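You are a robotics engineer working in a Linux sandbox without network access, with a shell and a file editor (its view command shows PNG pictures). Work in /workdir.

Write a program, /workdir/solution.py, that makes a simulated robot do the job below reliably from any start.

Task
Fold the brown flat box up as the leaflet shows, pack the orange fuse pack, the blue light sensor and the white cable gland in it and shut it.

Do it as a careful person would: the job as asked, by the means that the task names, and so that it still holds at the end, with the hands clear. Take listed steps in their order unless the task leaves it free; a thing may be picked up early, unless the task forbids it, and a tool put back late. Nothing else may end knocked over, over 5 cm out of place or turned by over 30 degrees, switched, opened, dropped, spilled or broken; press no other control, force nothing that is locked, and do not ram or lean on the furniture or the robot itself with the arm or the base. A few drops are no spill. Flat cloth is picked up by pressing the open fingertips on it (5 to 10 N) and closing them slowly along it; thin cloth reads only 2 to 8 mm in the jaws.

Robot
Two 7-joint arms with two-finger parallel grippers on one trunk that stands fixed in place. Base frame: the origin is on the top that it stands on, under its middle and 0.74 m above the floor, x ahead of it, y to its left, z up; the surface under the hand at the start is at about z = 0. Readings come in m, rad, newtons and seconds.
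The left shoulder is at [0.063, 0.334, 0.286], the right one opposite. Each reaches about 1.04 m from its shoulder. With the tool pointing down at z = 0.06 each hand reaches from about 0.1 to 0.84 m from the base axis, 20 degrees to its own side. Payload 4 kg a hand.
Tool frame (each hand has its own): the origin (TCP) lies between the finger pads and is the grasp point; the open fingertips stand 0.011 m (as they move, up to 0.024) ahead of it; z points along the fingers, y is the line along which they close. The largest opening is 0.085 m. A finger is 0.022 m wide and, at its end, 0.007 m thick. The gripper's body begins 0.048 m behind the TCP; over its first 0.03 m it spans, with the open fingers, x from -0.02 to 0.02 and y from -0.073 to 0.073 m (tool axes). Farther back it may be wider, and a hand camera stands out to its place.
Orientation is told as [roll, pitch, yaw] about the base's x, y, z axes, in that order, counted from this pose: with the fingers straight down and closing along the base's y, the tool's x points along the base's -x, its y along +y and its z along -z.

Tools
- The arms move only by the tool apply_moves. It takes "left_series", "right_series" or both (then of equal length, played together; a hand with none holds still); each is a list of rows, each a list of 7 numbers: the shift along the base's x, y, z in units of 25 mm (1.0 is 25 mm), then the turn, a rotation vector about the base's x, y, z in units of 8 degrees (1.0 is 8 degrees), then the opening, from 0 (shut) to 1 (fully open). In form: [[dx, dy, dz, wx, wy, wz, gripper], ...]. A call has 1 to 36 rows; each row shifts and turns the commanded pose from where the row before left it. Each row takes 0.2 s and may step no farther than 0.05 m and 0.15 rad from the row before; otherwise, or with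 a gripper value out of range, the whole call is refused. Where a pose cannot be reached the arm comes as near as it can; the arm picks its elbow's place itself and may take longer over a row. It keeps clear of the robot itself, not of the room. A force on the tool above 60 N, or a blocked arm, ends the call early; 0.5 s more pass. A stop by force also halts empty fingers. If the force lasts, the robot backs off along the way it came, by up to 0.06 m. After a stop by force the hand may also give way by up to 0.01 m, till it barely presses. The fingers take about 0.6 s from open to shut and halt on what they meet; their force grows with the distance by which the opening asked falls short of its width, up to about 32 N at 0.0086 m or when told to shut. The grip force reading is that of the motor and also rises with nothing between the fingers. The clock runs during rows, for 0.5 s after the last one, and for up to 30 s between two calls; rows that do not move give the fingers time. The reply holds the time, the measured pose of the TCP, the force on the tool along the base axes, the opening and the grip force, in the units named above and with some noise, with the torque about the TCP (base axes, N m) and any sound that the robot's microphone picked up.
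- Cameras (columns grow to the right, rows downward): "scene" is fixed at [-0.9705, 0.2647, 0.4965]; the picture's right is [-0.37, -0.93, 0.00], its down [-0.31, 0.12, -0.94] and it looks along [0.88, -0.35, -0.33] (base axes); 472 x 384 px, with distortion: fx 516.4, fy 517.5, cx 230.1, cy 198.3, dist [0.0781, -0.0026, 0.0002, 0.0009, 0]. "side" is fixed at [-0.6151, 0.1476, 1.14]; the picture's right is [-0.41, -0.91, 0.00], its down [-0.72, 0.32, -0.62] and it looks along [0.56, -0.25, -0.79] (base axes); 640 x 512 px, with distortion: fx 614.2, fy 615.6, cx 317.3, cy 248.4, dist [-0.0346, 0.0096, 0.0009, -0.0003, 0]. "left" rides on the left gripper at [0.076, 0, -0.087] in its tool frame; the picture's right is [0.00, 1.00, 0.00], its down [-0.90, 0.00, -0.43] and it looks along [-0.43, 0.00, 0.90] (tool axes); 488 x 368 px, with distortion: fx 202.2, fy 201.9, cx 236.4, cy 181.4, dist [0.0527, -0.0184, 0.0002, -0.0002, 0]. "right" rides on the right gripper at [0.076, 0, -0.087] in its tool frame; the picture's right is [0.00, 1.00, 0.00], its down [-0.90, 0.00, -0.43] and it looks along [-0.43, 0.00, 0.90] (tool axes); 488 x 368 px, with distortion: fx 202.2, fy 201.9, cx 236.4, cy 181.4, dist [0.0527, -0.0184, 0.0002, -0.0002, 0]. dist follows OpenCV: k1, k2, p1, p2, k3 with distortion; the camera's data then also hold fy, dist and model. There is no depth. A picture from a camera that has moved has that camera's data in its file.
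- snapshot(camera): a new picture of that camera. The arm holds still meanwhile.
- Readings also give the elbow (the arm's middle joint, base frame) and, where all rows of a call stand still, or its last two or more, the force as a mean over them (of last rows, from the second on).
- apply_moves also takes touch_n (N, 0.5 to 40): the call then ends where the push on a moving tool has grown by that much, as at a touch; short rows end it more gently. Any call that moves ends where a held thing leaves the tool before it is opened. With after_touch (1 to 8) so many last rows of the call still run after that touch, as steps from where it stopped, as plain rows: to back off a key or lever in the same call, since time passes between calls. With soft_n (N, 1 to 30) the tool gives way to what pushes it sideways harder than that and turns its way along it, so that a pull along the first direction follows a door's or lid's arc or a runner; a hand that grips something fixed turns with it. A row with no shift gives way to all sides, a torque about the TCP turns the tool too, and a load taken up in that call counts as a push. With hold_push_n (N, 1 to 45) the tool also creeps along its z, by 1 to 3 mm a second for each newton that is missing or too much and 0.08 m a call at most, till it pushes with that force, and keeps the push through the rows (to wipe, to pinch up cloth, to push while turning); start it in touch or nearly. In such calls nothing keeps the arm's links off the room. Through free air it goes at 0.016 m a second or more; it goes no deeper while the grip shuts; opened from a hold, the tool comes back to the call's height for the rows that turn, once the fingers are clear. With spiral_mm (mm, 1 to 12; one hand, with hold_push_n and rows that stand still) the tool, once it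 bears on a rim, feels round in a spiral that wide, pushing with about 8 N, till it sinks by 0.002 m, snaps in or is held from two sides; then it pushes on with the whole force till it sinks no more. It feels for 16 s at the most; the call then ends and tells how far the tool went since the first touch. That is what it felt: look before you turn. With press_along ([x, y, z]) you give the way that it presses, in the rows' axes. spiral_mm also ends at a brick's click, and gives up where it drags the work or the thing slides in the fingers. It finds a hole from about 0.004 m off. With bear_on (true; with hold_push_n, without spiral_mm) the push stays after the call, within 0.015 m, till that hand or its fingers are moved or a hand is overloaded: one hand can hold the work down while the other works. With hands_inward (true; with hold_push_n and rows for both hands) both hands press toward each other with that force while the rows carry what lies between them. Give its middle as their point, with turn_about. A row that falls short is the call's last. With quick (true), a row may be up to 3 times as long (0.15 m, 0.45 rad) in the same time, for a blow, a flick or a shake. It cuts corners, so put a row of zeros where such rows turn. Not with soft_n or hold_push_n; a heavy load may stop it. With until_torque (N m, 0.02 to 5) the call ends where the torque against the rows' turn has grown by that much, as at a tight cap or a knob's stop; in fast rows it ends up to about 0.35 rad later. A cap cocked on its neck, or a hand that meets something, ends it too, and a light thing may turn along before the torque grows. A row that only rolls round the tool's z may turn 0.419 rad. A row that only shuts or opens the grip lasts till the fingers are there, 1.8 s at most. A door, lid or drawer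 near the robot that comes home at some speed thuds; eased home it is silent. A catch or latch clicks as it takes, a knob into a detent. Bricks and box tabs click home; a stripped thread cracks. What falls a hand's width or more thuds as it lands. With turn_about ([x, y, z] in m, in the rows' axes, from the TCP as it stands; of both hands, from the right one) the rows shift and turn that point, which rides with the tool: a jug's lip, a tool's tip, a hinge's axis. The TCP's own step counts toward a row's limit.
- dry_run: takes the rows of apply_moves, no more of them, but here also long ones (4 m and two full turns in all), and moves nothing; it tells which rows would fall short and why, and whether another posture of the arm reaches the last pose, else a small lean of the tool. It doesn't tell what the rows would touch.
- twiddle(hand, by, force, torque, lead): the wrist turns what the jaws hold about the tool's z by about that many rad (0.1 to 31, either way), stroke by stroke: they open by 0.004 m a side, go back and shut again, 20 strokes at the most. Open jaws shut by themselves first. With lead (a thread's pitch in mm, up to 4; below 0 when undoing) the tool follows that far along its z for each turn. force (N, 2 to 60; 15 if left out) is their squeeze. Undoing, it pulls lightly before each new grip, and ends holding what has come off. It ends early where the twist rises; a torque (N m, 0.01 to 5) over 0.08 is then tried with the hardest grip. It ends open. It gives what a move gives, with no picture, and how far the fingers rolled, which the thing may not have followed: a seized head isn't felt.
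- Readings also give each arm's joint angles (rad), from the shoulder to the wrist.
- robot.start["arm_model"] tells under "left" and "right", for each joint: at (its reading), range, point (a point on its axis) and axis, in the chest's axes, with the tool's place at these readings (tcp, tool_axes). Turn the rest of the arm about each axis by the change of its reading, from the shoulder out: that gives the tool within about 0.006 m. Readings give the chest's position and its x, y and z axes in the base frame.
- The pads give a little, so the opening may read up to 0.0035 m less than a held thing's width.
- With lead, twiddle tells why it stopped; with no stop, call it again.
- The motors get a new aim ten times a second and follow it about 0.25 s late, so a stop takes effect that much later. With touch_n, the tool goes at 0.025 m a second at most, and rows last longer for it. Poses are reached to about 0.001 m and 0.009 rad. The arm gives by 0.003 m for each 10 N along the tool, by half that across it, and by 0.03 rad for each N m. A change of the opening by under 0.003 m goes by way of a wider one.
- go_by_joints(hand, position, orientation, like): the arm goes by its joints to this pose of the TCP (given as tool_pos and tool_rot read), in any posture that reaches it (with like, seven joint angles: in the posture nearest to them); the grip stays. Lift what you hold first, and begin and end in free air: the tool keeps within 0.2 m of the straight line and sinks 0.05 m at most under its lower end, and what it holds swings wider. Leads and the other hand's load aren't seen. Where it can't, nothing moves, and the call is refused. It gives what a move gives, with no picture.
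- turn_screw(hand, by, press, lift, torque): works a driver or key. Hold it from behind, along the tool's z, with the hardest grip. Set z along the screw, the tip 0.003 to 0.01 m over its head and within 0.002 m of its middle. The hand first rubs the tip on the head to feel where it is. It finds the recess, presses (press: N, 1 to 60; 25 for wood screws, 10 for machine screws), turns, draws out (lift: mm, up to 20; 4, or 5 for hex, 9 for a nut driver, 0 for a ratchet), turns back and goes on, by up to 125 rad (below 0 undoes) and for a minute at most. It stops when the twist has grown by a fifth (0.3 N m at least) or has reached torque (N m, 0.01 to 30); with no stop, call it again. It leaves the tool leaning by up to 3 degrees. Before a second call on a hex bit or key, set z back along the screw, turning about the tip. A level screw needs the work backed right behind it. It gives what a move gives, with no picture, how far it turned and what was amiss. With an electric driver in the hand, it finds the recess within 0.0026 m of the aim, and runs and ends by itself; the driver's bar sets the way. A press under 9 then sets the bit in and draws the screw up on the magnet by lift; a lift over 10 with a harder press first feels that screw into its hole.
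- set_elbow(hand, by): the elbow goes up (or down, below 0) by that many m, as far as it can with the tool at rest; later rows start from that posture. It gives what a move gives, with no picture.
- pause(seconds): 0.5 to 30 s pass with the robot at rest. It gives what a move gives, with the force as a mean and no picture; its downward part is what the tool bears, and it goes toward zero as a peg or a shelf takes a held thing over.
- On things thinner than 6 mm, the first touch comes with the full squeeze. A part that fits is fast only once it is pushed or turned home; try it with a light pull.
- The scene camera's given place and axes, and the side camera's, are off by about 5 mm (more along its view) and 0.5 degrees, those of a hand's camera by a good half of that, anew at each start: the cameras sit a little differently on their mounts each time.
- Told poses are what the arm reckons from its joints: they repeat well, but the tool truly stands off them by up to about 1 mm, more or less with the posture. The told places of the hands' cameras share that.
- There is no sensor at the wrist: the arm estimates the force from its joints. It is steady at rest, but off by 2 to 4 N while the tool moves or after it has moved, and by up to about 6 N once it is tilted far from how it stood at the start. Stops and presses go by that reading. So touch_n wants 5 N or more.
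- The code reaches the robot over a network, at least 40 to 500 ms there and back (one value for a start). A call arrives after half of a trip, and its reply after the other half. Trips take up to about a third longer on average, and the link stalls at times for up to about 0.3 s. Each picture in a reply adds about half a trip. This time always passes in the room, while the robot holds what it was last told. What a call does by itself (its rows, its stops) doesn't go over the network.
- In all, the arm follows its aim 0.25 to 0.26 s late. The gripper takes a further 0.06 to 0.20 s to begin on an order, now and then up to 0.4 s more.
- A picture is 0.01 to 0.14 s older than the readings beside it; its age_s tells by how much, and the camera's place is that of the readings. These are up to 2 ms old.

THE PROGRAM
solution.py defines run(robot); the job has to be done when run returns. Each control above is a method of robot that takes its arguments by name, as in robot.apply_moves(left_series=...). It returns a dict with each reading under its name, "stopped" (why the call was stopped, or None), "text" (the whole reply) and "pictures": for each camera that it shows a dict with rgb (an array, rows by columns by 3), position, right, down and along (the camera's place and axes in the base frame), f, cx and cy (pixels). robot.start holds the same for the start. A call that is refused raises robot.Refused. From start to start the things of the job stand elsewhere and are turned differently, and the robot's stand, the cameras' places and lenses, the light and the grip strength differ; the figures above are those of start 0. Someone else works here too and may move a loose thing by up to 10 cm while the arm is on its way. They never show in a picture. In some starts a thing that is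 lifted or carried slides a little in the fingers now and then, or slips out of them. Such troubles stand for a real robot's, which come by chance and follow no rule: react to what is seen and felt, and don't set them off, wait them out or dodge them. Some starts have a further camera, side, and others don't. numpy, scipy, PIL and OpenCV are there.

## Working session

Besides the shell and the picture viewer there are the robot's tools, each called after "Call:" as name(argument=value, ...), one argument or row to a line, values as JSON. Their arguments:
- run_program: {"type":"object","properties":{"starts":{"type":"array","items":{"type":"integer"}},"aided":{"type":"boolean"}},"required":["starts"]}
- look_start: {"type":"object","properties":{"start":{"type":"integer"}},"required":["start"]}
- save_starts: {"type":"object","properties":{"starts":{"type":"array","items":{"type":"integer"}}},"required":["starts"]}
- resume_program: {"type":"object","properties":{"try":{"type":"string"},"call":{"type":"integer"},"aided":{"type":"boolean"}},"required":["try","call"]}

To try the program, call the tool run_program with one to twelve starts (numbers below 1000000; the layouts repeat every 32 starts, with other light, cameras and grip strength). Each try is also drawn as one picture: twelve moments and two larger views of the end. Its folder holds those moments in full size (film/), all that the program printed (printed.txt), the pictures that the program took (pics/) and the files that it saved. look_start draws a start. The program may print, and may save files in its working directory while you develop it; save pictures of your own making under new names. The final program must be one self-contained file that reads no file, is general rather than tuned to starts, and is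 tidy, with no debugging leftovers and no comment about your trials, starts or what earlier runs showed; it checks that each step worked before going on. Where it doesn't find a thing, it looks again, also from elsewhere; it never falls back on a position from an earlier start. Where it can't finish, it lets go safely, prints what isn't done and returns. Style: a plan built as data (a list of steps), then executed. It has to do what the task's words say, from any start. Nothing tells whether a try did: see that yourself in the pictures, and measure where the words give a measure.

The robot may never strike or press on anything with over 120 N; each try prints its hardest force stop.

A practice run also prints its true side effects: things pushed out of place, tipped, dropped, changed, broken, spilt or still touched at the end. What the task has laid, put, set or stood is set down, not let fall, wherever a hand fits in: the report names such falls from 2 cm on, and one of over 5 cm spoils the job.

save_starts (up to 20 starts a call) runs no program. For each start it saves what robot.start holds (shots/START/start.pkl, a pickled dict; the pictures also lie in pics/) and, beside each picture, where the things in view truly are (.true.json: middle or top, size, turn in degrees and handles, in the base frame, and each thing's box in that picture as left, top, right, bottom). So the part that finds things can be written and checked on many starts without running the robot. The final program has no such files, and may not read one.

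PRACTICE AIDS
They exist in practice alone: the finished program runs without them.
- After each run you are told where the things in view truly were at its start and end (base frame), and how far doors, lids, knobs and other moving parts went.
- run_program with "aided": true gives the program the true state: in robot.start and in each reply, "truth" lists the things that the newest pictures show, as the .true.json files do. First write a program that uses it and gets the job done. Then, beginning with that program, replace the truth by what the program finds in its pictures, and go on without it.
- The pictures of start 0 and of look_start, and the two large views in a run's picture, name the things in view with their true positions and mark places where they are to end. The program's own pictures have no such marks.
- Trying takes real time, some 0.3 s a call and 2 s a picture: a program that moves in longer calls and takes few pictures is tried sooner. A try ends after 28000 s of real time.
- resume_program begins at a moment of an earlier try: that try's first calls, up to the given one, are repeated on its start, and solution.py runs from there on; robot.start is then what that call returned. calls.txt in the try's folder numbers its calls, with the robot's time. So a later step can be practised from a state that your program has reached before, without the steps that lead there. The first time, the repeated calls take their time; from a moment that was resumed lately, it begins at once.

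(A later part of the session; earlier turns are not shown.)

```bash
cd /workdir && cat src/1_geometry.py src/2_arms.py
```

```text
"""Folds the flat box, packs the fuse pack, the light sensor and the cable gland into it and shuts it.

Lengths are in mm, angles in degrees, joint angles in rad. A "place" is (x, y, yaw) on the bench.
The box frame has its origin under the middle of the floor, the front wall at -y and the lid at +y.
The job is the list PLAN at the end of this file.
"""
import itertools
import re
from contextlib import suppress
from functools import cache, partial
from typing import Callable, NamedTuple

import cv2
import numpy as np
from scipy.spatial import cKDTree
from scipy.spatial.distance import cdist
from scipy.spatial.transform import Rotation

X, Y, Z = np.eye(3)
ORIGIN = np.zeros(3)


class Trouble(Exception):
    """A step could not be done as planned."""


class Refusal(Trouble):
    """The robot would not do a call, and nothing has moved."""


# ---------------------------------------------------------------- geometry

def sin(angle):
    return np.sin(np.radians(angle))


def cos(angle):
    return np.cos(np.radians(angle))


def norm(v):
    return np.linalg.norm(v, axis=-1)


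def unit(v):
    v = np.asarray(v, float)
    return v / np.maximum(norm(v), 1e-9)[..., None]


def wrap(angle):
    return (angle + 180) % 360 - 180


def grid(*axes):
    """All combinations of the values on the axes, one to a row."""
    return np.stack(np.meshgrid(*axes, indexing="ij"), -1).reshape(-1, len(axes)).astype(float)


def turn(axis, angle):
    return cv2.Rodrigues(unit(axis) * np.radians(angle))[0]


def about(axis, rad):
    """Rotations about the y (1) or z (2) axis, for an array of angles."""
    i, j = (axis + 1) % 3, (axis + 2) % 3
    R = np.zeros(np.shape(rad) + (3, 3))
    R[..., axis, axis] = 1
    R[..., i, i] = R[..., j, j] = np.cos(rad)
    R[..., j, i] = np.sin(rad)
    R[..., i, j] = -R[..., j, i]
    return R


def spin(yaw):
    return about(2, np.radians(yaw))


def flipped(R):
    return np.swapaxes(R, -1, -2)


def rotvec(R):
    return Rotation.from_matrix(R.reshape(-1, 3, 3)).as_rotvec().reshape(R.shape[:-1])


def to_world(place, points):
    """Points (n, 3) of a frame that stands at a place (3) or at many places (..., 3)."""
    place = np.asarray(place, float)
    return points @ spin(-place[..., 2]) + (place * [1, 1, 0])[..., None, :]


def to_local(place, points):
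    place = np.asarray(place, float)
    return (points - place * [1, 1, 0]) @ spin(place[2])


def rim(corners, step):
    """Points along the edges of a closed polygon, each with its edge's direction."""
    points, ways = [], []
    for a, b in zip(corners, np.roll(corners, -1, 0)):
        n = max(1, int(norm(b - a) / step))
        points.append(a + np.outer((np.arange(n) + 0.5) / n, b - a))
        ways.append(np.tile(unit(b - a), (n, 1)))
    return np.vstack(points), np.vstack(ways)


def between(start, end, share):
    """The place a share of the way from one place to another, turning the short way round."""
    return start + np.concatenate([(end - start)[..., :2], wrap(end - start)[..., 2:]], -1) * share


class Balls(NamedTuple):
    """Bodies made of balls: centres (..., n, 3) and radii (n)."""
    centres: np.ndarray
    radii: np.ndarray

    def gap(self, other):
        """The least gap between each of these bodies and one other body."""
        gaps = cdist(self.centres.reshape(-1, 3), other.centres) - other.radii
        return (gaps.min(1, initial=np.inf).reshape(self.centres.shape[:-1]) - self.radii).min(-1)


def joined(bodies):
    return Balls(np.concatenate([b.centres for b in bodies], -2), np.concatenate([b.radii for b in bodies]))


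def dots(points, radius=0.0):
    return Balls(np.reshape(points, (-1, 3)), np.full(np.size(points) // 3, radius))


# ---------------------------------------------------------------- the things

CARD = 3.0
WALL_TOP = 54.0
BENCH_HALF = np.array([650.0, 360.0])
LEAFLET_FACE = np.array([[-210, -96.5, 0], [210, -96.5, 0], [210, 56, 265], [-210, 56, 265]])
LEAFLET = np.vstack([LEAFLET_FACE, [[-210, 96.5, 0], [210, 96.5, 0]]])


class Part(NamedTuple):
    """A thing to pack: its length, width and height as it lies, and its place in the box."""
    size: tuple
    slot: tuple


PARTS = {"orange fuse pack": Part((62, 38, 17), (-42, -2, 0)), "blue light sensor": Part((50, 36, 18), (42, -2, 0)),
         "white cable gland": Part((38, 21, 20), (0, 41, 90))}


class Panel:
    """A convex piece of the blank, hinged to its parent along its first edge."""

    def __init__(self, parent, outline):
        corners = np.c_[np.array(outline, float), np.full(len(outline), CARD / 2)]
        self.parent, self.corners = parent, corners
        winding = np.sign(np.cross(corners[1] - corners[0], corners[2] - corners[1])[2])
        edges = unit(np.roll(corners, -1, 0) - corners) * winding
        self.axis = edges[0]
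        self.normals = np.vstack([np.cross(edges, Z), Z, -Z])
        self.offsets = np.r_[(self.normals[:-2] * corners).sum(1), CARD, 0]
        self.rim, ways = rim(corners, 7)
        self.outward = np.cross(ways * winding, Z)
        self.on_hinge = np.abs((self.rim - corners[0]) @ self.normals[0]) < 0.1
        low, high = corners.min(0), corners.max(0)
        inner = grid(np.arange(low[0] + 11, high[0], 22), np.arange(low[1] + 11, high[1], 22), [CARD / 2])
        self.inner = inner[(inner @ self.normals.T < self.offsets).all(1)]


def blank():
    def strip(parent, half, start, end):
        return Panel(parent, [(-half, start), (half, start), (half, end), (-half, end)])

    panels = {
        "floor": strip(None, 96.5, -81.6, 81.6),
        "front wall": strip("floor", 98, -81.6, -132.6),
        "wall top": strip("front wall", 97, -132.6, -139.4),
        "inner wall": strip("wall top", 93, -139.4, -188.5),
        "back wall": strip("floor", 98, 81.6, 132.4),
        "lid": strip("back wall", 92.2, 132.4, 285.2),
        "flap": Panel("lid", [(-88, 285.2), (88, 285.2), (76, 329), (-76, 329)]),
    }
    wing = np.array([(92.2, 279), (92.2, 137), (108, 144), (121, 155), (131, 169), (136, 185), (136, 261)])
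    ear = np.array([(99.5, 78.2), (146, 78.2), (146, 117.2), (136, 136.7), (99.5, 136.7)])
    side = np.array([(96.5, -78.2), (96.5, 78.2), (148, 78.2), (148, -78.2)])
    for name, sx in SIDES.items():
        panels[f"{name} side"] = Panel("floor", side * [sx, 1])
        panels[f"{name} wing"] = Panel("lid", wing * [sx, 1])
        for end, sy in ENDS.items():
            panels[f"{name} {end} ear"] = Panel(f"{name} side", ear * [sx, sy])
    return panels


SIDES = {"left": -1, "right": 1}
ENDS = {"front": -1, "back": 1}
PANELS = blank()


def fold(angles, place=(0, 0, 0)):
    """For each panel the rotation and shift that take its flat points to where they are."""
    frames = {"floor": (spin(place[2]), np.array([place[0], place[1], 0.0]))}
    for name, panel in PANELS.items():
        if panel.parent:
            R, t = frames[panel.parent]
            if angles.get(name):
                Q = turn(panel.axis, angles[name])
                R, t = R @ Q, t + R @ (panel.corners[0] - Q @ panel.corners[0])
            frames[name] = R, t
    return frames


def card_points(angles, names=PANELS):
    """Points all over the named panels, in the box frame."""
    frames = fold(angles)
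    return np.vstack([np.vstack([PANELS[n].rim[::2], PANELS[n].corners, PANELS[n].inner]) @ frames[n][0].T
                      + frames[n][1] for n in names])


def branch(name):
    """A panel and all that hang on it."""
    return [name] + [n for child, panel in PANELS.items() if panel.parent == name for n in branch(child)]


def cast(origin, rays, frames, names=PANELS):
    """The number of the first panel that each ray meets (-1 for none) and how far away it is."""
    label, depth = np.full(len(rays), -1), np.full(len(rays), np.inf)
    for i, (name, panel) in enumerate(PANELS.items()):
        if name in names:
            R, t = frames[name]
            slope = (panel.normals @ R.T) @ rays.T
            slope[np.abs(slope) < 1e-9] = 1e-9
            reach = (panel.offsets - panel.normals @ R.T @ (origin - t))[:, None] / slope
            enter = np.where(slope < 0, reach, 0).max(0)
            hit = (enter < np.where(slope > 0, reach, np.inf).min(0)) & (enter < depth)
            label[hit], depth[hit] = i, enter[hit]
    return label, depth


# ---------------------------------------------------------------- the arms

HANDS = ("left", "right")
OTHER = {"left": "right", "right": "left"}
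UPPER_ARM, FOREARM, WRIST_TO_TCP = 420.8, 314.4, 309.5
SHOULDER = {"left": np.array([60, 330, 285.8]), "right": np.array([60, -330, 285.8])}
JOINT_SIGN = {"left": np.array([-1, 1, 1, 1, 1, 1, 1]), "right": np.array([1, 1, -1, 1, -1, 1, -1])}
JOINT_LOW = np.array([-3.054, -2.199, -3.054, 0.035, -3.054, -2.042, -3.054])
JOINT_HIGH = np.array([3.054, 2.199, 3.054, 2.531, 3.054, 2.042, 3.054])
FLANGE = np.diag([-1.0, -1, 1])
TOOL_DOWN = np.diag([-1.0, 1, -1])
OPEN = 85.0
CAMERA_AT = np.array([76.0, 0, -87])
POSTS = [(np.array(a, float), np.array(b, float), radius) for a, b, radius in [
    ((0, 0, 0), (0, 0, 40), 50), ((-85, 0, 90), (30, 0, 90), 36), ((0, 0, 100), (-190, 0, 820), 24),
    ((-190, -40, 860), (-190, 40, 860), 110), *[(top * [1, 1, 0], top, 56) for top in SHOULDER.values()]]]


class Pose(NamedTuple):
    """Where the TCP is, the tool's axes, and the opening."""
    point: np.ndarray
    axes: np.ndarray
    opening: float

    def at(self, place):
        return Pose(to_world(place, self.point[None])[0], spin(place[2]) @ self.axes, self.opening)

    def shifted(self, by):
        return self._replace(point=self.point + by)


def tip_ahead(opening):
    """How far the fingertips stand ahead of the TCP."""
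    return np.sqrt(57.5 ** 2 - (37 - (OPEN - opening) / 2) ** 2) - 33


def tip_at(point, axes, opening=0.0, offset=(0, 0, 0)):
    """The pose that puts the middle of the fingertips, or a tool point that far from it, at a point."""
    return Pose(np.asarray(point, float) - axes @ (offset + Z * tip_ahead(opening)), axes, float(opening))


def tip_of(pose, offset=(0, 0, 0)):
    return pose.point + pose.axes @ (offset + Z * tip_ahead(pose.opening))


def facing(camera):
    """Tool axes with the fingers straight down and the camera on the given side."""
    camera = unit(camera)
    return np.array([camera, np.cross(-Z, camera), -Z]).T


def lean(toward, angle):
    """The rotation that tips an upright hand's wrist toward a level direction."""
    return turn(np.cross(Z, toward), angle)


def hand_balls(opening):
    """Balls (x, y, z, radius) in the tool frame that hold the hand; the first four are the pads."""
    half, tip = opening / 2, tip_ahead(opening)
    fingers = [(half + 2, tip - 9, 10), (half + 3, tip - 26, 11), (half * 0.8 + 14, tip - 48, 16),
               (half * 0.45 + 28, -40, 17), (half * 0.2 + 44, -60, 19), (28, -66, 22)]
    balls = [(0, side * y, z, r) for y, z, r in fingers for side in (-1, 1)]
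    balls += [(0, 0, -62, 20), (0, 0, -108, 42), (0, 0, -145, 43), (84, 0, -100, 25), (56, 0, -108, 18),
              (-40, 0, -102, 23), (62, -25, -165, 25), (62, 25, -165, 25), (0, 0, -195, 45), (0, 0, -250, 47)]
    return np.array(balls, float)


def links(hand, q):
    """Elbow, wrist, TCP, tool axes and the joints' axes for joint angles (..., 7)."""
    angles = q * JOINT_SIGN[hand]
    R, axes, ahead = np.eye(3), [], []
    for i in range(7):
        R = R @ about(2 - i % 2, angles[..., i])
        axes.append(R[..., 2 - i % 2] * JOINT_SIGN[hand][i])
        ahead.append(R[..., 2])
    elbow = SHOULDER[hand] + UPPER_ARM * ahead[1]
    wrist = elbow + FOREARM * ahead[3]
    return elbow, wrist, wrist + WRIST_TO_TCP * ahead[5], R @ FLANGE, np.stack(axes, -2)


def elbow_for(hand, wrist, swing):
    """The elbow for a wrist point, swung by so many degrees from its highest place."""
    reach = np.clip(norm(wrist - SHOULDER[hand]), 110, UPPER_ARM + FOREARM - 0.01)[..., None]
    way = unit(wrist - SHOULDER[hand])
    along = (UPPER_ARM ** 2 - FOREARM ** 2 + reach ** 2) / (2 * reach)
    up = unit(Z - way * way[..., 2:])
    swing = np.asarray(swing, float)[..., None]
    out = cos(swing) * up + sin(swing) * np.cross(way, up)
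    return SHOULDER[hand] + along * way + np.sqrt(np.maximum(UPPER_ARM ** 2 - along ** 2, 0)) * out


def postures(hand, points, axes, swing, flip):
    """Joint angles that reach poses, each with its swing of the elbow and its way of bending the wrist."""
    wrist = points - WRIST_TO_TCP * axes[..., 2]
    elbow = elbow_for(hand, wrist, swing)

    def aim(v, sign=1):
        return np.arctan2(sign * v[:, 1], sign * v[:, 0]), sign * np.arccos(np.clip(v[:, 2], -1, 1))

    t1, t2 = aim(unit(elbow - SHOULDER[hand]))
    R = about(2, t1) @ about(1, t2)
    t3, t4 = aim(np.einsum("nji,nj->ni", R, unit(wrist - elbow)))
    rest = flipped(R @ about(2, t3) @ about(1, t4)) @ axes @ FLANGE
    t5, t6 = aim(rest[..., 2], flip)
    t7 = np.arctan2(flip * rest[:, 2, 1], -flip * rest[:, 2, 0])
    return np.stack([t1, t2, t3, t4, t5, t6, t7], -1) * JOINT_SIGN[hand]


def follow(hand, q, points, axes, share):
    """Joint angles after a share of the way to poses; the arm turns its joints as little as it can."""
    elbow, wrist, tcp, now, spins = links(hand, q)
    pivots = np.stack([np.broadcast_to(SHOULDER[hand], elbow.shape)] * 3 + [elbow] + [wrist] * 3, -2)
    effect = np.concatenate([np.cross(spins, tcp[..., None, :] - pivots) / 1000, spins], -1)
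    miss = np.concatenate([(points - tcp) / 1000, rotvec(axes @ flipped(now))], -1)
    return q + share * (effect @ np.linalg.solve(flipped(effect) @ effect + 1e-5 * np.eye(6), miss[..., None]))[..., 0]


def arm_balls(hand, elbow, wrist):
    """Balls along the upper arm (the first four) and the forearm."""
    upper = SHOULDER[hand] + (elbow - SHOULDER[hand])[..., None, :] * np.linspace(0.4, 1, 4)[:, None]
    fore = elbow[..., None, :] + (wrist - elbow)[..., None, :] * np.linspace(0.25, 1, 4)[:, None]
    return np.concatenate([upper, fore], -2), np.array([52, 48, 54, 60, 50, 44, 48, 54.0])


def body_balls(hand, q, opening):
    """The balls that hold the hand and the arm, for joint angles (..., 7)."""
    elbow, wrist, tcp, axes, _ = links(hand, q)
    balls = hand_balls(opening)
    centres, radii = arm_balls(hand, elbow, wrist)
    palm = tcp[..., None, :] + balls[:, :3] @ flipped(axes)
    return Balls(np.concatenate([palm, centres], -2), np.r_[balls[:, 3], radii])
```

```bash
cd /workdir && cat src/4_planner.py src/5_robot.py
```

```text
# ---------------------------------------------------------------- planning

class Room:
    """What stands round the arms: the robot's own posts, the leaflet, and the pegboard behind the bench."""
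    WAYS = unit(np.vstack([grid((-1, 0, 1), (-1, 0, 1), (0,))[[0, 1, 2, 3, 5, 6, 7, 8]], Z,
                           [(x, y, z) for x in (-300, 0, 300) for y, z in ((-265, 152.5), (265, 40.5), (0, 300))]]))
    EXTENT = (LEAFLET @ WAYS.T).max(0)

    def __init__(self):
        self.leaflet = self.bench = None
        self.doubt = 40.0
        self.dead_ends = []

    def to_posts(self, points):
        gaps = []
        for start, end, radius in POSTS:
            along = np.clip((points - start) @ (end - start) / norm(end - start) ** 2, 0, 1)
            gaps.append(norm(points - start - along[..., None] * (end - start)) - radius)
        return np.minimum.reduce(gaps)

    def to_furniture(self, points):
        gaps = np.full(points.shape[:-1], 999.0)
        if self.leaflet is not None:
            gaps = (to_local(self.leaflet, points) @ self.WAYS.T - self.EXTENT).max(-1)
        if self.bench is not None:
            gaps = np.minimum(gaps, BENCH_HALF[1] + 10 - to_local(self.bench, points)[..., 1])
        return gaps - self.doubt

    def gap(self, balls):
        return (np.minimum(self.to_posts(balls.centres) - 6, self.to_furniture(balls.centres)) - balls.radii).min(-1)

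    def inside(self, points):
        """How far points are within the edges of the bench."""
        return (BENCH_HALF - np.abs(to_local(self.bench, points)[..., :2])).min(-1)

    def ease(self, hand, q, opening):
        """How far postures are from all limits and obstacles: 0 at one, 1 or more when well clear."""
        balls = body_balls(hand, q, opening)
        upper = SHOULDER[hand] + (balls.centres[..., -5:-4, :] - SHOULDER[hand]) * np.linspace(0.15, 0.8, 3)[:, None]
        own = norm(balls.centres[..., :-10, None, :] - upper[..., None, :, :]) - balls.radii[:-10, None]
        return np.minimum.reduce([
            (np.minimum(q - JOINT_LOW, JOINT_HIGH - q).min(-1) - 0.05) / 0.25, (q[..., 3] - 0.3) / 0.5,
            (np.abs(q[..., 5]) - 0.1) / 0.25, self.gap(balls) / 35, (own.min((-1, -2)) - 85) / 35,
            *[norm(q - end) / 0.4 - 1 for arm, end in self.dead_ends if arm == hand]])

    def rough_ease(self, role, hand, places):
        """A quick guess at the ease of each of a role's styles (columns) at many places (rows)."""
        wrists = to_world(places, role.wrists.reshape(-1, 3)).reshape(len(places), *role.wrists.shape)
        reach = norm(wrists - SHOULDER[hand])
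        bend = np.arccos(np.clip((reach ** 2 - UPPER_ARM ** 2 - FOREARM ** 2) / (2 * UPPER_ARM * FOREARM), -1, 1))
        ease = np.minimum((JOINT_HIGH[3] - 0.05 - bend) / 0.25, (bend - 0.3) / 0.5).min(-1) * (hand in role.hands)
        i, j = np.nonzero(ease > 0)
        if len(i):
            wrists, ahead = wrists[i, j], role.axes[j, :, :, 2] @ spin(-places[i, 2])
            arms = []
            for swing in (-50, 0, 50):
                elbows = elbow_for(hand, wrists, swing)
                bend = np.arccos(np.clip((unit(wrists - elbows) * ahead).sum(-1), -1, 1))
                centres, radii = arm_balls(hand, elbows, wrists)
                gap = self.gap(Balls(centres[..., 3::2, :], radii[3::2]))
                arms.append(np.minimum((JOINT_HIGH[5] - 0.05 - bend) / 0.25, gap / 35).min(-1))
            palms = Balls(to_world(places[i], role.bulk.centres[j]), role.bulk.radii)
            ease[i, j] = np.minimum.reduce([ease[i, j], np.max(arms, 0), self.gap(palms) / 35])
        return np.minimum(ease, 1)


class Style(NamedTuple):
    """One way of holding the hand for a motion: gives the pose for the motion's coordinates."""
    pose: Callable
    cost: float = 0.0


class Role:
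    """A hand's share of a step: the styles that keep it off the card and the bench, tried at key coordinates."""

    def __init__(self, styles, keys, card=(), touching=6):
        self.keys, self.hands, card = keys, HANDS, dots(card)
        kept = []
        for style in styles:
            poses = [style.pose(*key) for key in keys]
            balls = [hand_balls(pose.opening) for pose in poses]
            palms = np.array([pose.point + b[:, :3] @ pose.axes.T for pose, b in zip(poses, balls)])
            radii = balls[0][:, 3]
            if (Balls(palms[:, touching:], radii[touching:]).gap(card).min() > -1
                    and (palms[:, 6:, 2] - radii[6:]).min() > 2):
                kept.append((style, [p.point for p in poses], [p.axes for p in poses], palms))
        if not kept:
            raise Trouble("no room for the hand")
        self.styles, *arrays = zip(*kept)
        self.points, self.axes, palms = (np.array(column) for column in arrays)
        self.openings = [pose.opening for pose in poses]
        self.costs = np.array([style.cost for style in self.styles])
        self.wrists = self.points - WRIST_TO_TCP * self.axes[..., 2]
        self.palms = Balls(palms.reshape(len(kept), -1, 3), np.tile(radii, len(keys)))
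        big = np.tile(np.isin(np.arange(len(radii)), (0, 8, 9, 13, 15, 18, 20)), len(keys))
        self.bulk = Balls(self.palms.centres[:, big], self.palms.radii[big])


@cache
def hands_ease(first, second):
    """For each pair of two roles' styles, how well the hands keep clear of each other."""
    return np.array([(second.bulk.gap(Balls(centres, first.bulk.radii)) - 4) / 30 for centres in first.bulk.centres])


class Trial(NamedTuple):
    """A role played by one hand in one style, from the posture q on."""
    hand: str
    role: Role
    style: Style
    q: np.ndarray
    swept: Balls
    ease: float
    cost: float


class Choice(NamedTuple):
    trials: tuple
    ease: float
    worth: float


def trials(room, role, hand, place, q_now, loose):
    """The best ways for a hand to play a role, found by following the arm through the keys."""
    rough = room.rough_ease(role, hand, place[None])[0]
    best = [i for i in np.argsort(role.costs - rough) if rough[i] > 0][:48]
    if not best:
        return []
    way, swing, flip = grid(best, np.arange(-75, 76, 25), (1, -1)).T
    way = way.astype(int)
    points, axes = to_world(place, role.points)[way], spin(place[2]) @ role.axes[way]
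    first = q = postures(hand, points[:, 0], axes[:, 0], swing, flip)
    ease, swept = np.ones(len(q)), []
    cost = role.costs[way] + np.abs(swing) / 600 + norm(q - q_now) / 60
    for k, opening in enumerate(role.openings):
        for share in (1 / 4, 1 / 3, 1 / 2, 1, 1) if k else (0,):
            q = follow(hand, q, points[:, k], axes[:, k], share)
            ease = np.minimum(ease, room.ease(hand, q, opening))
        swept.append(body_balls(hand, q, opening))
        ok = ease > 0
        if not ok.any():
            return []
        way, first, q, ease, cost, points, axes = (a[ok] for a in (way, first, q, ease, cost, points, axes))
        swept = [Balls(balls.centres[ok], balls.radii) for balls in swept]
    swept = joined(swept)
    cost = cost + 0.3 * (swept.gap(loose) < 0)
    found = []
    for i in np.argsort(cost - ease):
        if sum(trial.style is role.styles[way[i]] for trial in found) < 4:
            found.append(Trial(hand, role, role.styles[way[i]], first[i], Balls(swept.centres[i], swept.radii),
                               ease[i], cost[i]))
    return found


def choose(room, roles, place, joints, loose, hands=HANDS):
    """The hands, styles and postures that play one or two roles best at a place, or None."""
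    options = []
    for order in itertools.permutations(hands, len(roles)):
        columns = [trials(room, role, hand, place, joints[hand], loose) for role, hand in zip(roles, order)]
        for team in itertools.product(*columns):
            ease = min(trial.ease for trial in team)
            options.append(Choice(team, ease, ease - sum(trial.cost for trial in team)))
    best = None
    for option in sorted(options, key=lambda option: -option.worth):
        if best and option.worth <= best.worth:
            break
        ease = option.ease
        if len(roles) == 2:
            a, b = option.trials
            if hands_ease(*roles)[a.role.styles.index(a.style), b.role.styles.index(b.style)] <= 0:
                continue
            ease = min(ease, (a.swept.gap(b.swept) - 4) / 30)
        if ease > 0 and (not best or option.worth - option.ease + ease > best.worth):
            best = Choice(option.trials, ease, option.worth - option.ease + ease)
    return best


def rough_worth(room, roles, places):
    """A quick guess at how well one or two roles can be played at many places; -inf where not at all."""
    best = np.full(len(places), -np.inf)
    for order in itertools.permutations(HANDS, len(roles)):
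        rows, tables = np.arange(len(places)), []
        for role, hand in zip(roles, order):
            table = room.rough_ease(role, hand, places[rows]) if len(rows) else np.zeros((0, len(role.styles)))
            ok = table.max(1) > 0
            rows, tables = rows[ok], [t[ok] for t in tables + [table]]
        ease, cost = tables[0], roles[0].costs
        if len(roles) == 2:
            ease = np.minimum(np.minimum(ease[:, :, None], tables[1][:, None]), hands_ease(*roles))
            cost = cost[:, None] + roles[1].costs
        worth = np.where(ease > 0, ease - cost, -np.inf).reshape(len(rows), cost.size).max(1)
        best[rows] = np.maximum(best[rows], worth)
    return best


class Airspace:
    """Where one arm may travel, among the room, the card and other bodies."""

    def __init__(self, room, hand, opening, card, bodies):
        self.room, self.hand, self.opening, self.bodies = room, hand, opening, bodies
        self.card = cKDTree(card)
        self.random = np.random.default_rng()

    def freedom(self, q):
        balls = body_balls(self.hand, q, self.opening)
        near = self.card.query(balls.centres, distance_upper_bound=100)[0]
        low = (np.minimum(near - 15, balls.centres[..., 2] - 60) - balls.radii).min(-1)
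        return np.minimum.reduce([low, self.room.gap(balls) - 5, balls.gap(self.bodies) - 15])

    def postures_near(self, q):
        """Postures scattered round the given ones that are free, with the fingers pointing downward."""
        q = q + self.random.normal(size=q.shape) * self.random.choice([0.12, 0.25, 0.5, 0.9], (len(q), 1))
        _, _, tcp, axes, _ = links(self.hand, q)
        q = q[(axes[:, 2, 2] < -0.4) & (tcp[:, 2] < 650) & (self.room.ease(self.hand, q, self.opening) > 0)]
        return q[self.freedom(q) > 8] if len(q) else q

    def free(self, ends, a, b):
        """Whether straight joint moves are free; near the given ends they may be as tight as those are."""
        q = a[..., None, :] + (b - a)[..., None, :] * np.linspace(0, 1, 24)[:, None]
        least = (self.freedom(ends) - 2 + 25 * norm(q[..., None, :] - ends)).min(-1)
        return (self.freedom(q) > np.minimum(0, least)).all(-1)

    def route(self, start, goal):
        """Postures that lead from one posture to another by straight joint moves, or None."""
        free = partial(self.free, np.array([start, goal]))
        if free(start, goal):
            return [goal]
        vias = self.postures_near(start + (goal - start) * self.random.uniform(-0.2, 1.2, (1200, 1)).clip(0, 1))[:200]
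        if not len(vias):
            return None
        out, back = vias[free(start, vias)], vias[free(vias, goal)]
        length = norm(out - start)[:, None] + cdist(out, back) + norm(back - goal)
        for i, j in zip(*np.unravel_index(np.argsort(length, None)[:400], length.shape)):
            if free(out[i], back[j]):
                return [out[i], goal] if (out[i] == back[j]).all() else [out[i], back[j], goal]
        return None

    def way_out(self, start, work):
        """A route to the nearest posture that is well clear of some work, or None."""
        q = self.postures_near(np.tile(start, (3000, 1)))
        q = q[body_balls(self.hand, q, self.opening).gap(work) > 45]
        if not len(q):
            return None
        q = q[np.argsort(norm(q - start))[:240]]
        q = q[np.argsort(~self.free(start[None], start, q), kind="stable")]
        return next(filter(None, (self.route(start, goal) for goal in q[::1 + len(q) // 8])), None)


# ---------------------------------------------------------------- driving the robot

FEELING = {"speed": 5, "touch_n": 12}
MOST_GIVE = 28.0


class Arms:
    """The calls that move the arms, with a record of where each hand is told to be."""

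    def __init__(self, robot):
        self.robot, self.readings = robot, robot.start
        self.aim = {hand: self.pose(hand) for hand in HANDS}
        self.carrying, self.clicks = False, 0

    def pose(self, hand):
        axes = Rotation.from_euler("xyz", self.readings[f"{hand}_tool_rot"]).as_matrix() @ TOOL_DOWN
        return Pose(1000 * np.array(self.readings[f"{hand}_tool_pos"]), axes,
                    min(OPEN, 1000 * self.readings[f"{hand}_gripper_width"]))

    def force(self, hand):
        return np.array(self.readings[f"{hand}_wrist_force"])

    def joints(self):
        return {hand: np.array(self.readings[f"{hand}_joint angles"]) for hand in HANDS}

    def balls(self, hand):
        return body_balls(hand, self.joints()[hand], self.pose(hand).opening)

    def call(self, control, **arguments):
        try:
            self.readings = getattr(self.robot, control)(**arguments)
        except self.robot.Refused as refusal:
            raise Refusal(f"the robot refused: {refusal}") from None
        self.clicks += self.readings["text"].count("click")
        stop = self.readings["stopped"] or ("out of reach" in self.readings["text"] and "a pose was out of reach")
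        if stop:
            self.take_stock()
        return stop

    def take_stock(self):
        """Takes the hands to be told to be where they are."""
        self.aim = {hand: self.pose(hand)._replace(opening=self.aim[hand].opening) for hand in HANDS}

    def pause(self, seconds):
        self.call("pause", seconds=seconds)

    def move(self, paths, speed, **options):
        """Takes hands through their poses, in step with each other, at so many mm a row."""
        ahead = [{**self.aim, **dict(zip(paths, poses))} for poses in zip(*paths.values())]
        restarts = 0
        while ahead:
            ahead = [row for a, b in zip([self.aim] + ahead, ahead) for row in self.split(a, b, speed)]
            rows = ahead[:36]
            series = {f"{hand}_series": [self.row(a[hand], b[hand]) for a, b in zip([self.aim] + rows, rows)]
                      for hand in HANDS if hand in paths or restarts}
            stop = self.call("apply_moves", **series, **options)
            if not stop:
                self.aim, ahead = rows[-1], ahead[36:]
            elif "left the tool" in stop and not self.carrying and restarts < 6:
                ahead, restarts = ahead[int(re.search(r"row (\d+)", stop)[1]) - 1:], restarts + 1
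            else:
                raise Trouble(stop)

    @staticmethod
    def split(start, end, speed):
        turns = {hand: rotvec(end[hand].axes @ start[hand].axes.T) for hand in HANDS}
        count = int(np.ceil(max(1, *[max(norm(end[hand].point - start[hand].point) / speed, norm(turns[hand]) / 0.13)
                                     for hand in HANDS]) - 1e-6))
        return [{hand: Pose(start[hand].point + share * (end[hand].point - start[hand].point),
                            cv2.Rodrigues(share * turns[hand])[0] @ start[hand].axes,
                            start[hand].opening + share * (end[hand].opening - start[hand].opening))
                 for hand in HANDS} for share in np.arange(1, count) / count] + [end]

    @staticmethod
    def row(start, end):
        return np.r_[(end.point - start.point) / 25, np.degrees(rotvec(end.axes @ start.axes.T)) / 8,
                     np.clip(end.opening / OPEN, 0, 1)].tolist()

    def travel(self, hand, posture):
        """Goes by the joints to a posture, in hops that stay near their straight lines."""
        start, route = self.joints()[hand], [posture]
        while route:
            _, _, tcp, axes, _ = links(hand, np.linspace(start, route[0], 9))
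            if norm(tcp - np.linspace(tcp[0], tcp[-1], 9)).max() > 120 or tcp[:, 2].min() < tcp[::8, 2].min() - 25:
                route.insert(0, (start + route[0]) / 2)
                continue
            start = route.pop(0)
            stop = self.call("go_by_joints", hand=hand, position=(tcp[-1] / 1000).tolist(), like=start.tolist(),
                             orientation=Rotation.from_matrix(axes[-1] @ TOOL_DOWN).as_euler("xyz").tolist())
            if stop:
                raise Trouble(stop)
            self.aim = {**self.aim, hand: Pose(tcp[-1], axes[-1], self.aim[hand].opening)}

    def open_to(self, openings):
        paths = {hand: [self.aim[hand]._replace(opening=opening)] for hand, opening in openings.items()
                 if abs(opening - self.aim[hand].opening) > 0.5}
        if paths:
            self.move(paths, 10)

    def to_height(self, hand, height, **options):
        """Takes a hand's fingertips straight up or down to a height, as far as they will go."""
        with suppress(Trouble):
            self.move({hand: [self.aim[hand].shifted(Z * (height - tip_of(self.aim[hand])[2]))]}, 10, **options)

    def withdraw(self):
        """Lets go of whatever is held, down on what lies below, and lifts the hands straight up."""
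        carrying, self.carrying = self.carrying, False
        for hand in HANDS:
            if self.aim[hand].opening < self.pose(hand).opening - 3:
                if carrying:
                    self.to_height(hand, 6, touch_n=7)
                with suppress(Trouble):
                    self.open_to({hand: min(OPEN, self.pose(hand).opening + 16)})
            if tip_of(self.pose(hand))[2] < 105:
                self.to_height(hand, 125)
        self.take_stock()


class Worker:
    """A hand at work in its chosen style, in a frame that stands at a place."""

    def __init__(self, arms, trial, place):
        self.arms, self.hand, self.style, self.place = arms, trial.hand, trial.style, place
        self.hover = trial.role.keys[0]
        self.bias = ORIGIN

    def poses(self, path):
        return [self.style.pose(*coordinates).at(self.place) for coordinates in path]

    def go(self, *path, speed=6, **options):
        self.arms.move({self.hand: self.poses(path)}, speed, **options)

    def feel(self, *path):
        """Goes through air that ought to be free, and stops if it is not."""
        self.go(*path, **FEELING)

    def tare(self):
        self.bias = self.arms.force(self.hand)

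    def force(self):
        return self.arms.force(self.hand) - self.bias

    def give(self):
        """How far the hand stands off from where it is told to be."""
        return self.arms.pose(self.hand).point - self.arms.aim[self.hand].point

    def way(self, start, end):
        """The direction from one set of coordinates to another."""
        a, b = self.poses([start, end])
        return unit(b.point - a.point)

    def press(self, newtons):
        """Bears straight down with a force, short of blocking a soft arm; the hand has to be in touch or nearly."""
        for _ in range(7):
            force, give = self.force(), self.give()[2]
            miss = Z * newtons - force
            if (miss[2] < 0.1 * newtons or give > MOST_GIVE - 2) and np.abs(miss[:2]).max() < 4 and miss[2] > -4:
                return
            softness = np.clip(give / force[2], 0.3, 1.1) if force[2] > 5 else 0.35
            step = -miss * [0.45, 0.45, 0] - Z * min(miss[2] * softness, MOST_GIVE - give)
            self.arms.move({self.hand: [self.arms.aim[self.hand].shifted(step * min(1, 14 / norm(step)))]}, 4)
        if self.force()[2] < 0.6 * newtons:
            raise Trouble("the hand finds nothing firm to press on")


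def together(workers, paths, speed, **options):
    workers[0].arms.move({worker.hand: worker.poses(path) for worker, path in zip(workers, paths)}, speed, **options)
```

```bash
cd /workdir && cat src/6_job.py
```

```text
# ---------------------------------------------------------------- the job's state, and getting to the work

def apart(a, b):
    """How far two places are from each other, a degree counting as 3 mm."""
    return np.hypot(norm((a - b)[..., :2]), 3 * wrap((a - b)[..., 2]))


@cache
def viewpoints(height, away_from=None):
    """The role of holding the hand's camera over a frame's origin, turned away from a given azimuth."""
    def style(azimuth, tilt, aside):
        axes = lean(X, tilt) @ facing(X)
        camera = height * np.array([np.tan(np.radians(8 + tilt)), aside, 1])
        pose = Pose(camera - axes @ CAMERA_AT, axes, 0.0).at((0, 0, azimuth))
        return Style(lambda: pose, abs(tilt) / 80 + abs(aside) / 2)

    return Role([style(*option) for option in grid(np.arange(0, 360, 30), (-20, 0, 20), (-0.4, 0, 0.4))
                 if away_from is None or abs(wrap(option[0] - away_from)) >= 110], [()])


class Job:
    """What is known of the box, the parts and the room, kept up to date by looking."""

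    def __init__(self, robot):
        self.robot, self.arms, self.room = robot, Arms(robot), Room()
        self.cameras = {name: Camera(name, picture) for name, picture in robot.start["pictures"].items()}
        self.fixed = [name for name in self.cameras if name not in HANDS]
        self.place, self.angles, self.measured = None, {}, {}
        self.parts = {}

    def card(self):
        return np.zeros((0, 3)) if self.place is None else to_world(self.place, card_points(self.angles))

    def loose(self):
        """The parts that lie on the bench, each as a ball."""
        return {name: dots([*place[:2], 5], np.hypot(*PARTS[name].size[:2]) / 2 + 5)
                for name, place in self.parts.items() if not self.lies_in_box(name)}

    def choose(self, roles, place, hands=HANDS):
        return choose(self.room, roles, place, self.arms.joints(), joined([dots(()), *self.loose().values()]), hands)

    def airspace(self, hand):
        return Airspace(self.room, hand, self.arms.pose(hand).opening, self.card(), self.arms.balls(OTHER[hand]))

    def travel(self, hand, route):
        """Follows a route, if there is one and the robot takes it; else its next posture is shunned from then on."""
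        for posture in route or ():
            try:
                self.arms.travel(hand, posture)
            except Refusal:
                self.room.dead_ends.append((hand, posture))
                return False
        return bool(route)

    def step_aside(self, hand, work):
        return any(self.travel(hand, self.airspace(hand).way_out(self.arms.joints()[hand], work)) for _ in range(2))

    def bring(self, choice, busy=dots(())):
        """Takes the chosen hands to their first keys, and an idle arm out of their way and of a busy space.

        Tells whether it could; a posture that was not reached is shunned from then on.
        """
        arms, goals = self.arms, {trial.hand: trial for trial in choice.trials}
        work = joined([trial.swept for trial in choice.trials] + [busy])
        arms.open_to({hand: min(arms.aim[hand].opening, goals[hand].role.openings[0] if hand in goals else 0)
                      for hand in HANDS})
        waiting = list(goals)
        for _ in range(8):
            hand = waiting[0]
            if OTHER[hand] not in goals and arms.balls(OTHER[hand]).gap(work) < 25:
                if not self.step_aside(OTHER[hand], work):
                    self.step_aside(hand, arms.balls(OTHER[hand])._replace(radii=arms.balls(hand).radii + 120))
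                continue
            routes = ((hand, self.airspace(hand).route(arms.joints()[hand], goals[hand].q)) for hand in waiting
                      if body_balls(hand, goals[hand].q, 0).gap(arms.balls(OTHER[hand])) > 0)
            hand, route = next((found for found in routes if found[1]), (hand, None))
            if self.travel(hand, route):
                waiting.remove(hand)
            elif self.room.ease(hand, goals[hand].q, 0) < -0.9:
                break
            elif not route:
                way = body_balls(hand, np.linspace(arms.joints()[hand], goals[hand].q, 6), 0)
                way = Balls(way.centres.reshape(-1, 3), np.tile(way.radii, 6))
                if not self.step_aside(OTHER[hand], way):
                    self.step_aside(OTHER[hand], goals[hand].swept)
                waiting = [hand] + [other for other in goals if other != hand]
            if not waiting:
                arms.open_to({hand: trial.role.openings[0] for hand, trial in goals.items()})
                return True
        self.room.dead_ends.append((waiting[0], goals[waiting[0]].q))
        return False

    def view(self, name, picture=None):
        bodies = [self.arms.balls(hand) for hand in HANDS] + [dots(list(SHOULDER.values()), 100)]
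        bodies += [dots(np.linspace(a, b, int(1.2 * norm(b - a) / radius) + 2), radius) for a, b, radius in POSTS]
        if self.arms.carrying:
            bodies += [dots(tip_of(self.arms.pose(hand), -8 * Z), 38) for hand in HANDS]
        body = joined(bodies)
        view = View(self.cameras[name], picture or self.robot.snapshot(camera=name)["pictures"][name],
                    Balls(body.centres, body.radii + 4))
        view.ignore_leaflet(self.room.leaflet)
        return view

    def from_above(self, place, height, hands=HANDS):
        """Takes a hand's camera over a place and gives its view; asked again, one from another side."""
        place, azimuth = np.array([place[0], place[1], 0.0]), None
        sight = dots([place + Z * share * height for share in (0.3, 0.6)], 70)
        for _ in range(2):
            choices = (self.choose([viewpoints(height, azimuth)], place, hands) for _ in range(4))
            choice = next((choice for choice in choices if not choice or self.bring(choice, sight)), None)
            if not choice:
                return
            hand = choice.trials[0].hand
            azimuth = round(np.degrees(np.arctan2(*self.arms.pose(hand).axes[1::-1, 0])))
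            yield self.view(hand)

    def note_furniture(self, views):
        leaflet = find_leaflet(views, self.place)
        if leaflet is not None:
            for view in views:
                view.ignore_leaflet(leaflet)
            bench = find_bench(views, leaflet, np.vstack([to_world(leaflet, LEAFLET), *SHOULDER.values(), self.place]))
            if bench is not None:
                self.room.leaflet, self.room.bench = leaflet, bench

    def note_parts(self, views, names, within=np.inf):
        """Takes over where views show parts, the clearest view counting; gives the doubts of those seen."""
        doubts = {}
        for name in names:
            others = dots([place * [1, 1, 0] for other, place in self.parts.items() if other != name], 24)
            before = self.parts.get(name)
            finds = [find for view in views for find in find_part(view, name)
                     if self.room.inside(find.place) > -10 and dots(find.place * [1, 1, 0]).gap(others) > 0
                     and (before is None or norm((find.place - before)[:2]) < within)]
            if finds:
                place, doubts[name] = min(finds, key=lambda find: find.doubt)
                if before is None or within == np.inf or norm((place - before)[:2]) > 1.5 * doubts[name]:
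                    self.parts[name] = place
        return doubts

    def survey(self):
        """Finds the blank, the furniture and the parts, and learns how the cameras sit on their mounts."""
        views = [self.view(name, picture) for name, picture in self.robot.start["pictures"].items()]
        further = (view for y in (-300, 0, 300) for view in self.from_above((450, y), 520))
        while (place := find_blank(views)) is None:
            views.append(next(further, None))
            if not views[-1]:
                raise Trouble("the flat box is nowhere to be seen")
        self.place = place
        self.note_furniture(views)
        for height in (430, 480, 380):
            middle = to_world(self.place, 40 * Y[None])[0]
            views = [view for hand in HANDS for view in self.from_above(middle, height, [hand])]
            views += [self.view(name) for name in self.fixed]
            for camera in self.cameras.values():
                camera.mount = np.zeros(6)
            place = find_blank(views)
            fit = fit_box(views, self.place if place is None else place, {}, calibrate=True)
            self.place = fit.place
            self.note_furniture(views)
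            if fit.share > 0.6 and self.room.bench is not None:
                break
        else:
            raise Trouble("the flat box and the bench cannot be made out")
        self.room.doubt = 12.0
        self.note_parts(views, PARTS)
        for name in PARTS:
            if name not in self.parts:
                self.find_again(name)

    def believe(self, fit):
        """Takes over the box's place from a fit that deserves it; tells whether it did."""
        sure = fit.share > 0.55 and (fit.doubt < 4.5 or apart(fit.place, self.place) < 8)
        if sure:
            self.place = fit.place
        return sure

    def glance(self, hands):
        """Brings the places of the box and the parts up to date from where hands are; tells whether it could."""
        views = [self.view(hand) for hand in hands]
        self.note_parts(views, self.loose(), 160)
        return self.believe(locate_box(views, self.place, self.angles))

    def find_box(self):
        """Makes sure of the box's place from above."""
        views = [self.view(name) for name in self.fixed]
        for view in self.from_above(self.place, 420):
            views.append(view)
            starts = self.place + grid((0, -150, 150), (0, -150, 150), [0])
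            if any(self.believe(locate_box(views, start, self.angles)) for start in starts):
                return
        raise Trouble("the box cannot be made out")

    def check(self, folds):
        """Measures hinges, from further sides when in doubt; tells whether each stands in its range."""
        usual = {name: angles[1] for name, angles in folds.items()}
        views = [self.view(hand) for hand in HANDS]
        further = self.from_above(to_world(self.place, card_points({**self.angles, **usual}, folds)).mean(0), 350)
        while True:
            angles = {**self.angles, **usual}
            for _ in range(2):
                measured, lead = measure_hinges(views, locate_box(views, self.place, angles).place, angles, list(folds))
                angles.update({name: usual[name] if abs(angle - usual[name]) < 7 else angle
                               for name, angle in measured.items()})
            self.angles, self.measured = {name: angle for name, angle in angles.items() if angle > 12}, measured
            right = all(low <= measured[name] <= high for name, (low, _, high) in folds.items())
            sure = self.believe(locate_box(views, self.place, self.angles)) and lead > 150
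            view = None if sure and (right or len(views) > 2) else next(further, None)
            if not view:
                return right
            views.append(view)

    def begin(self, roles, path=()):
        """Gets hands to the start of roles on the box, clears parts out of their way, and makes sure of the box."""
        for _ in range(8):
            planned, choice = self.place, self.choose(roles, self.place)
            if not choice:
                raise Trouble("the hands do not reach the work")
            zone = joined([trial.swept for trial in choice.trials] + [dots(self.card(), -25)]
                          + [dots(to_world(place, card_points(self.angles)[::3]), 12) for place in path])
            if self.clear_away(zone):
                continue
            dome = grid((-60, 60), (-110, 0, 110, 220), (80,))
            if not self.bring(choice, dots(to_world([self.place, *path], dome), 105)):
                continue
            if not self.glance([trial.hand for trial in choice.trials]):
                self.find_box()
                if apart(planned, self.place) < 20 and not self.bring(choice):
                    continue
            if apart(planned, self.place) < 20 and not self.in_the_way(zone):
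                workers = [Worker(self.arms, trial, self.place) for trial in choice.trials]
                together(workers, [[worker.hover] for worker in workers], 20)
                return workers
        raise Trouble("the hands do not get to the work")

    def in_the_way(self, zone):
        return [name for name, ball in self.loose().items() if ball.gap(zone) < 0]

    def clear_away(self, zone):
        """Puts the parts that lie in a zone on free spots of the bench; tells whether there were any."""
        names = self.in_the_way(zone)
        for name in names:
            spots = to_world(self.room.bench, grid(*[np.arange(70 - half, half - 69, 29) for half in BENCH_HALF], [0]))
            others = joined([dots(())] + [ball for other, ball in self.loose().items() if other != name])
            balls = Balls(spots[:, None] + Z * 10, np.array([40.0]))
            room = np.minimum(balls.gap(joined([zone, dots(self.card()[::3])])), 200)
            worth = room - 0.3 * norm(spots - self.parts[name] * [1, 1, 0])
            worth[(room < 20) | (balls.gap(others) < 25) | (self.room.gap(balls) < 80)] = -np.inf
            for _ in range(12):
                spot = spots[np.argmax(worth)]
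                if np.isfinite(worth.max()) and self.plan_lift(name, [self.parts[name], spot + Z * self.parts[name][2]]):
                    self.shift_part(name, lambda: spot + Z * self.parts[name][2])
                    break
                worth[norm(spots - spot) < 70] = -np.inf
            else:
                raise Trouble(f"there is no free spot for the {name}")
        return bool(names)

    def plan_lift(self, name, ends):
        try:
            return self.choose([lifting(PARTS[name], ends, self.card())], ORIGIN)
        except Trouble:
            return None

    def find_again(self, name):
        """Looks for a part from above where it was, then all over the bench."""
        middles = [self.parts[name]] if name in self.parts else []
        middles += [self.place, *sorted(to_world(self.room.bench, grid((-460, -150, 150, 460), (-170, 130), [0])),
                                        key=lambda middle: norm((middle - self.place)[:2]))]
        if not any(self.note_parts([view], [name]) for middle in middles for view in self.from_above(middle, 380)):
            raise Trouble(f"the {name} is nowhere to be seen")

    def reach_for(self, name, target):
        """Takes a hand over a part till a close look bears its place out; gives the hand and the ends of its way."""
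        for _ in range(6):
            ends = [self.parts[name], target()]
            choice = self.plan_lift(name, ends)
            if not choice:
                raise Trouble(f"no hand can take the {name} to its place")
            if not self.bring(choice):
                continue
            hand = Worker(self.arms, choice.trials[0], ORIGIN)
            doubt = self.note_parts([self.view(hand.hand)], [name]).get(name)
            if doubt is None:
                self.find_again(name)
                continue
            seen = self.parts[name] - Z * 180 * round((self.parts[name][2] - ends[0][2]) / 180)
            if apart(ends[0], seen) < (45 if doubt < 5 else 12):
                ends[0] = self.parts[name] = seen
                return hand, ends
        raise Trouble(f"the {name} does not stay where it was seen")

    def shift_part(self, name, target, boxed=False):
        """Sets a part down on the bench or in the box, at the place that target() gives; gives the hand used."""
        arms, width = self.arms, PARTS[name].size[1]
        for _ in range(5):
            hand, ends = self.reach_for(name, target)
            hand.go((0, 70, width + 24), speed=20)
            hand.feel((0, GRIP_HEIGHT, width + 24))
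            hand.go((0, GRIP_HEIGHT, 0))
            try:
                arms.carrying = True
                hold_fast(hand, [(share, None, 0) for share in np.linspace(0, 1, 7)], 18)
                if boxed and not (self.glance([hand.hand]) and apart(ends[1], target()) < 45):
                    raise Trouble("the box is no longer where it was")
                ends[1] = target()
                set_down(hand, 1, CARD * boxed)
                self.parts[name] = ends[1]
                return hand.hand
            except Trouble as trouble:
                print(f"moving the {name}: {trouble}")
            if holds(hand):
                way = [(share, HOVER, 0) for share in np.linspace(1, 0, 13)]
                nearest = np.argmin([norm(pose.point - arms.pose(hand.hand).point) for pose in hand.poses(way)])
                hand.go(*way[min(nearest + 1, 12):], speed=18)
                set_down(hand, 0, 0)
                self.find_box()
            else:
                self.parts[name] = arms.pose(hand.hand).point * [1, 1, 0]
                arms.withdraw()
                self.find_again(name)
        raise Trouble(f"the {name} does not stay in the fingers")

    def lies_in_box(self, name):
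        return (np.abs(to_local(self.place, self.parts[name])[:2]) < (80, 66)).all()

    def berth(self, places, angles):
        """How far the box, folded so and at these places, is from the furniture, the posts and the bench's edge."""
        card = np.vstack([card_points(angles)[::9], *[PANELS[n].corners @ R.T + t for n, (R, t) in fold(angles).items()]])
        gaps = self.room.inside(to_world(places, np.vstack([PANELS["floor"].corners, 215 * Y]))).min(1) - 10
        on = np.nonzero(gaps > -60)[0]
        points = to_world(places[on], card)
        gaps[on] = np.minimum.reduce([gaps[on], self.room.to_furniture(points).min(1) - 5,
                                      self.room.to_posts(points[:, card[:, 2] > 8]).min(1, initial=99) - 10])
        return gaps

    def stations(self, demands):
        """Places that the box can slide to, best first for the coming steps, with how well each suits them."""
        steps = np.arange(-630, 631, 30)
        places = self.place + grid(steps, steps, np.arange(-90, 91, 10) if handles(self) else [0])
        places = places[self.room.inside(places * [1, 1, 0]) > 90]
        least = min(0, self.berth(self.place[None], self.angles)[0] - 3)
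        for share in (1, 0.5, 0.25, 0.75, 0.12, 0.37, 0.62, 0.87):
            places = places[self.berth(between(self.place, places, share), self.angles) > least * (1 - share ** 3)]
        cramped = np.maximum(220 - self.room.to_posts(places * [1, 1, 0] + 80 * Z), 0) + np.maximum(100 - places[:, 0], 0)
        worth = -apart(places, self.place) / (1500 if handles(self) else 500) - cramped / 200
        for ball in self.loose().values():
            near = cdist(to_world(places, card_points(self.angles)[::25]).reshape(-1, 3), ball.centres) < 60
            worth -= 0.15 * near.reshape(len(places), -1).any(1)
        alive, angles = np.arange(len(places)), self.angles
        for k, (roles, folds) in enumerate(demands if handles(self) else demands[:1]):
            angles = {**angles, **folds}
            alive = alive[self.berth(places[alive], angles) > 0]
            rough = rough_worth(self.room, roles, places[alive])
            alive, rough = alive[np.isfinite(rough)], rough[np.isfinite(rough)]
            worth[alive] += 0.7 ** k * (0.8 + rough)
            if k == 0:
                able = alive
            alive = alive[np.argsort(-worth[alive])[:600]]
        able = able[np.argsort(-worth[able])]
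        return places[able], worth[able]

    def settle(self, demands, move_anyway=False):
        """Slides the box to a better place, unless the hands can do the next step well where it is."""
        roles, folds = demands[0]
        here = self.berth(self.place[None], {**self.angles, **folds})[0] > -8 and self.choose(roles, self.place)
        if here and here.ease > 0.3 and not move_anyway:
            return
        best = (here.ease + 0.1 if here and not move_anyway else 0, None)
        places, _ = self.stations(demands)
        places = places[apart(places, self.place) > (60 if move_anyway else 20)]
        for _ in range(25):
            if not len(places) or best[0] > 0.45:
                break
            there = self.choose(roles, places[0])
            if there and there.ease > best[0] and self.choose([sliding(self, places[0])], self.place):
                best = there.ease, places[0]
            places = places[apart(places, places[0]) > 45]
        if best[1] is not None:
            (carry_box if handles(self) else drag_blank)(self, best[1])
```

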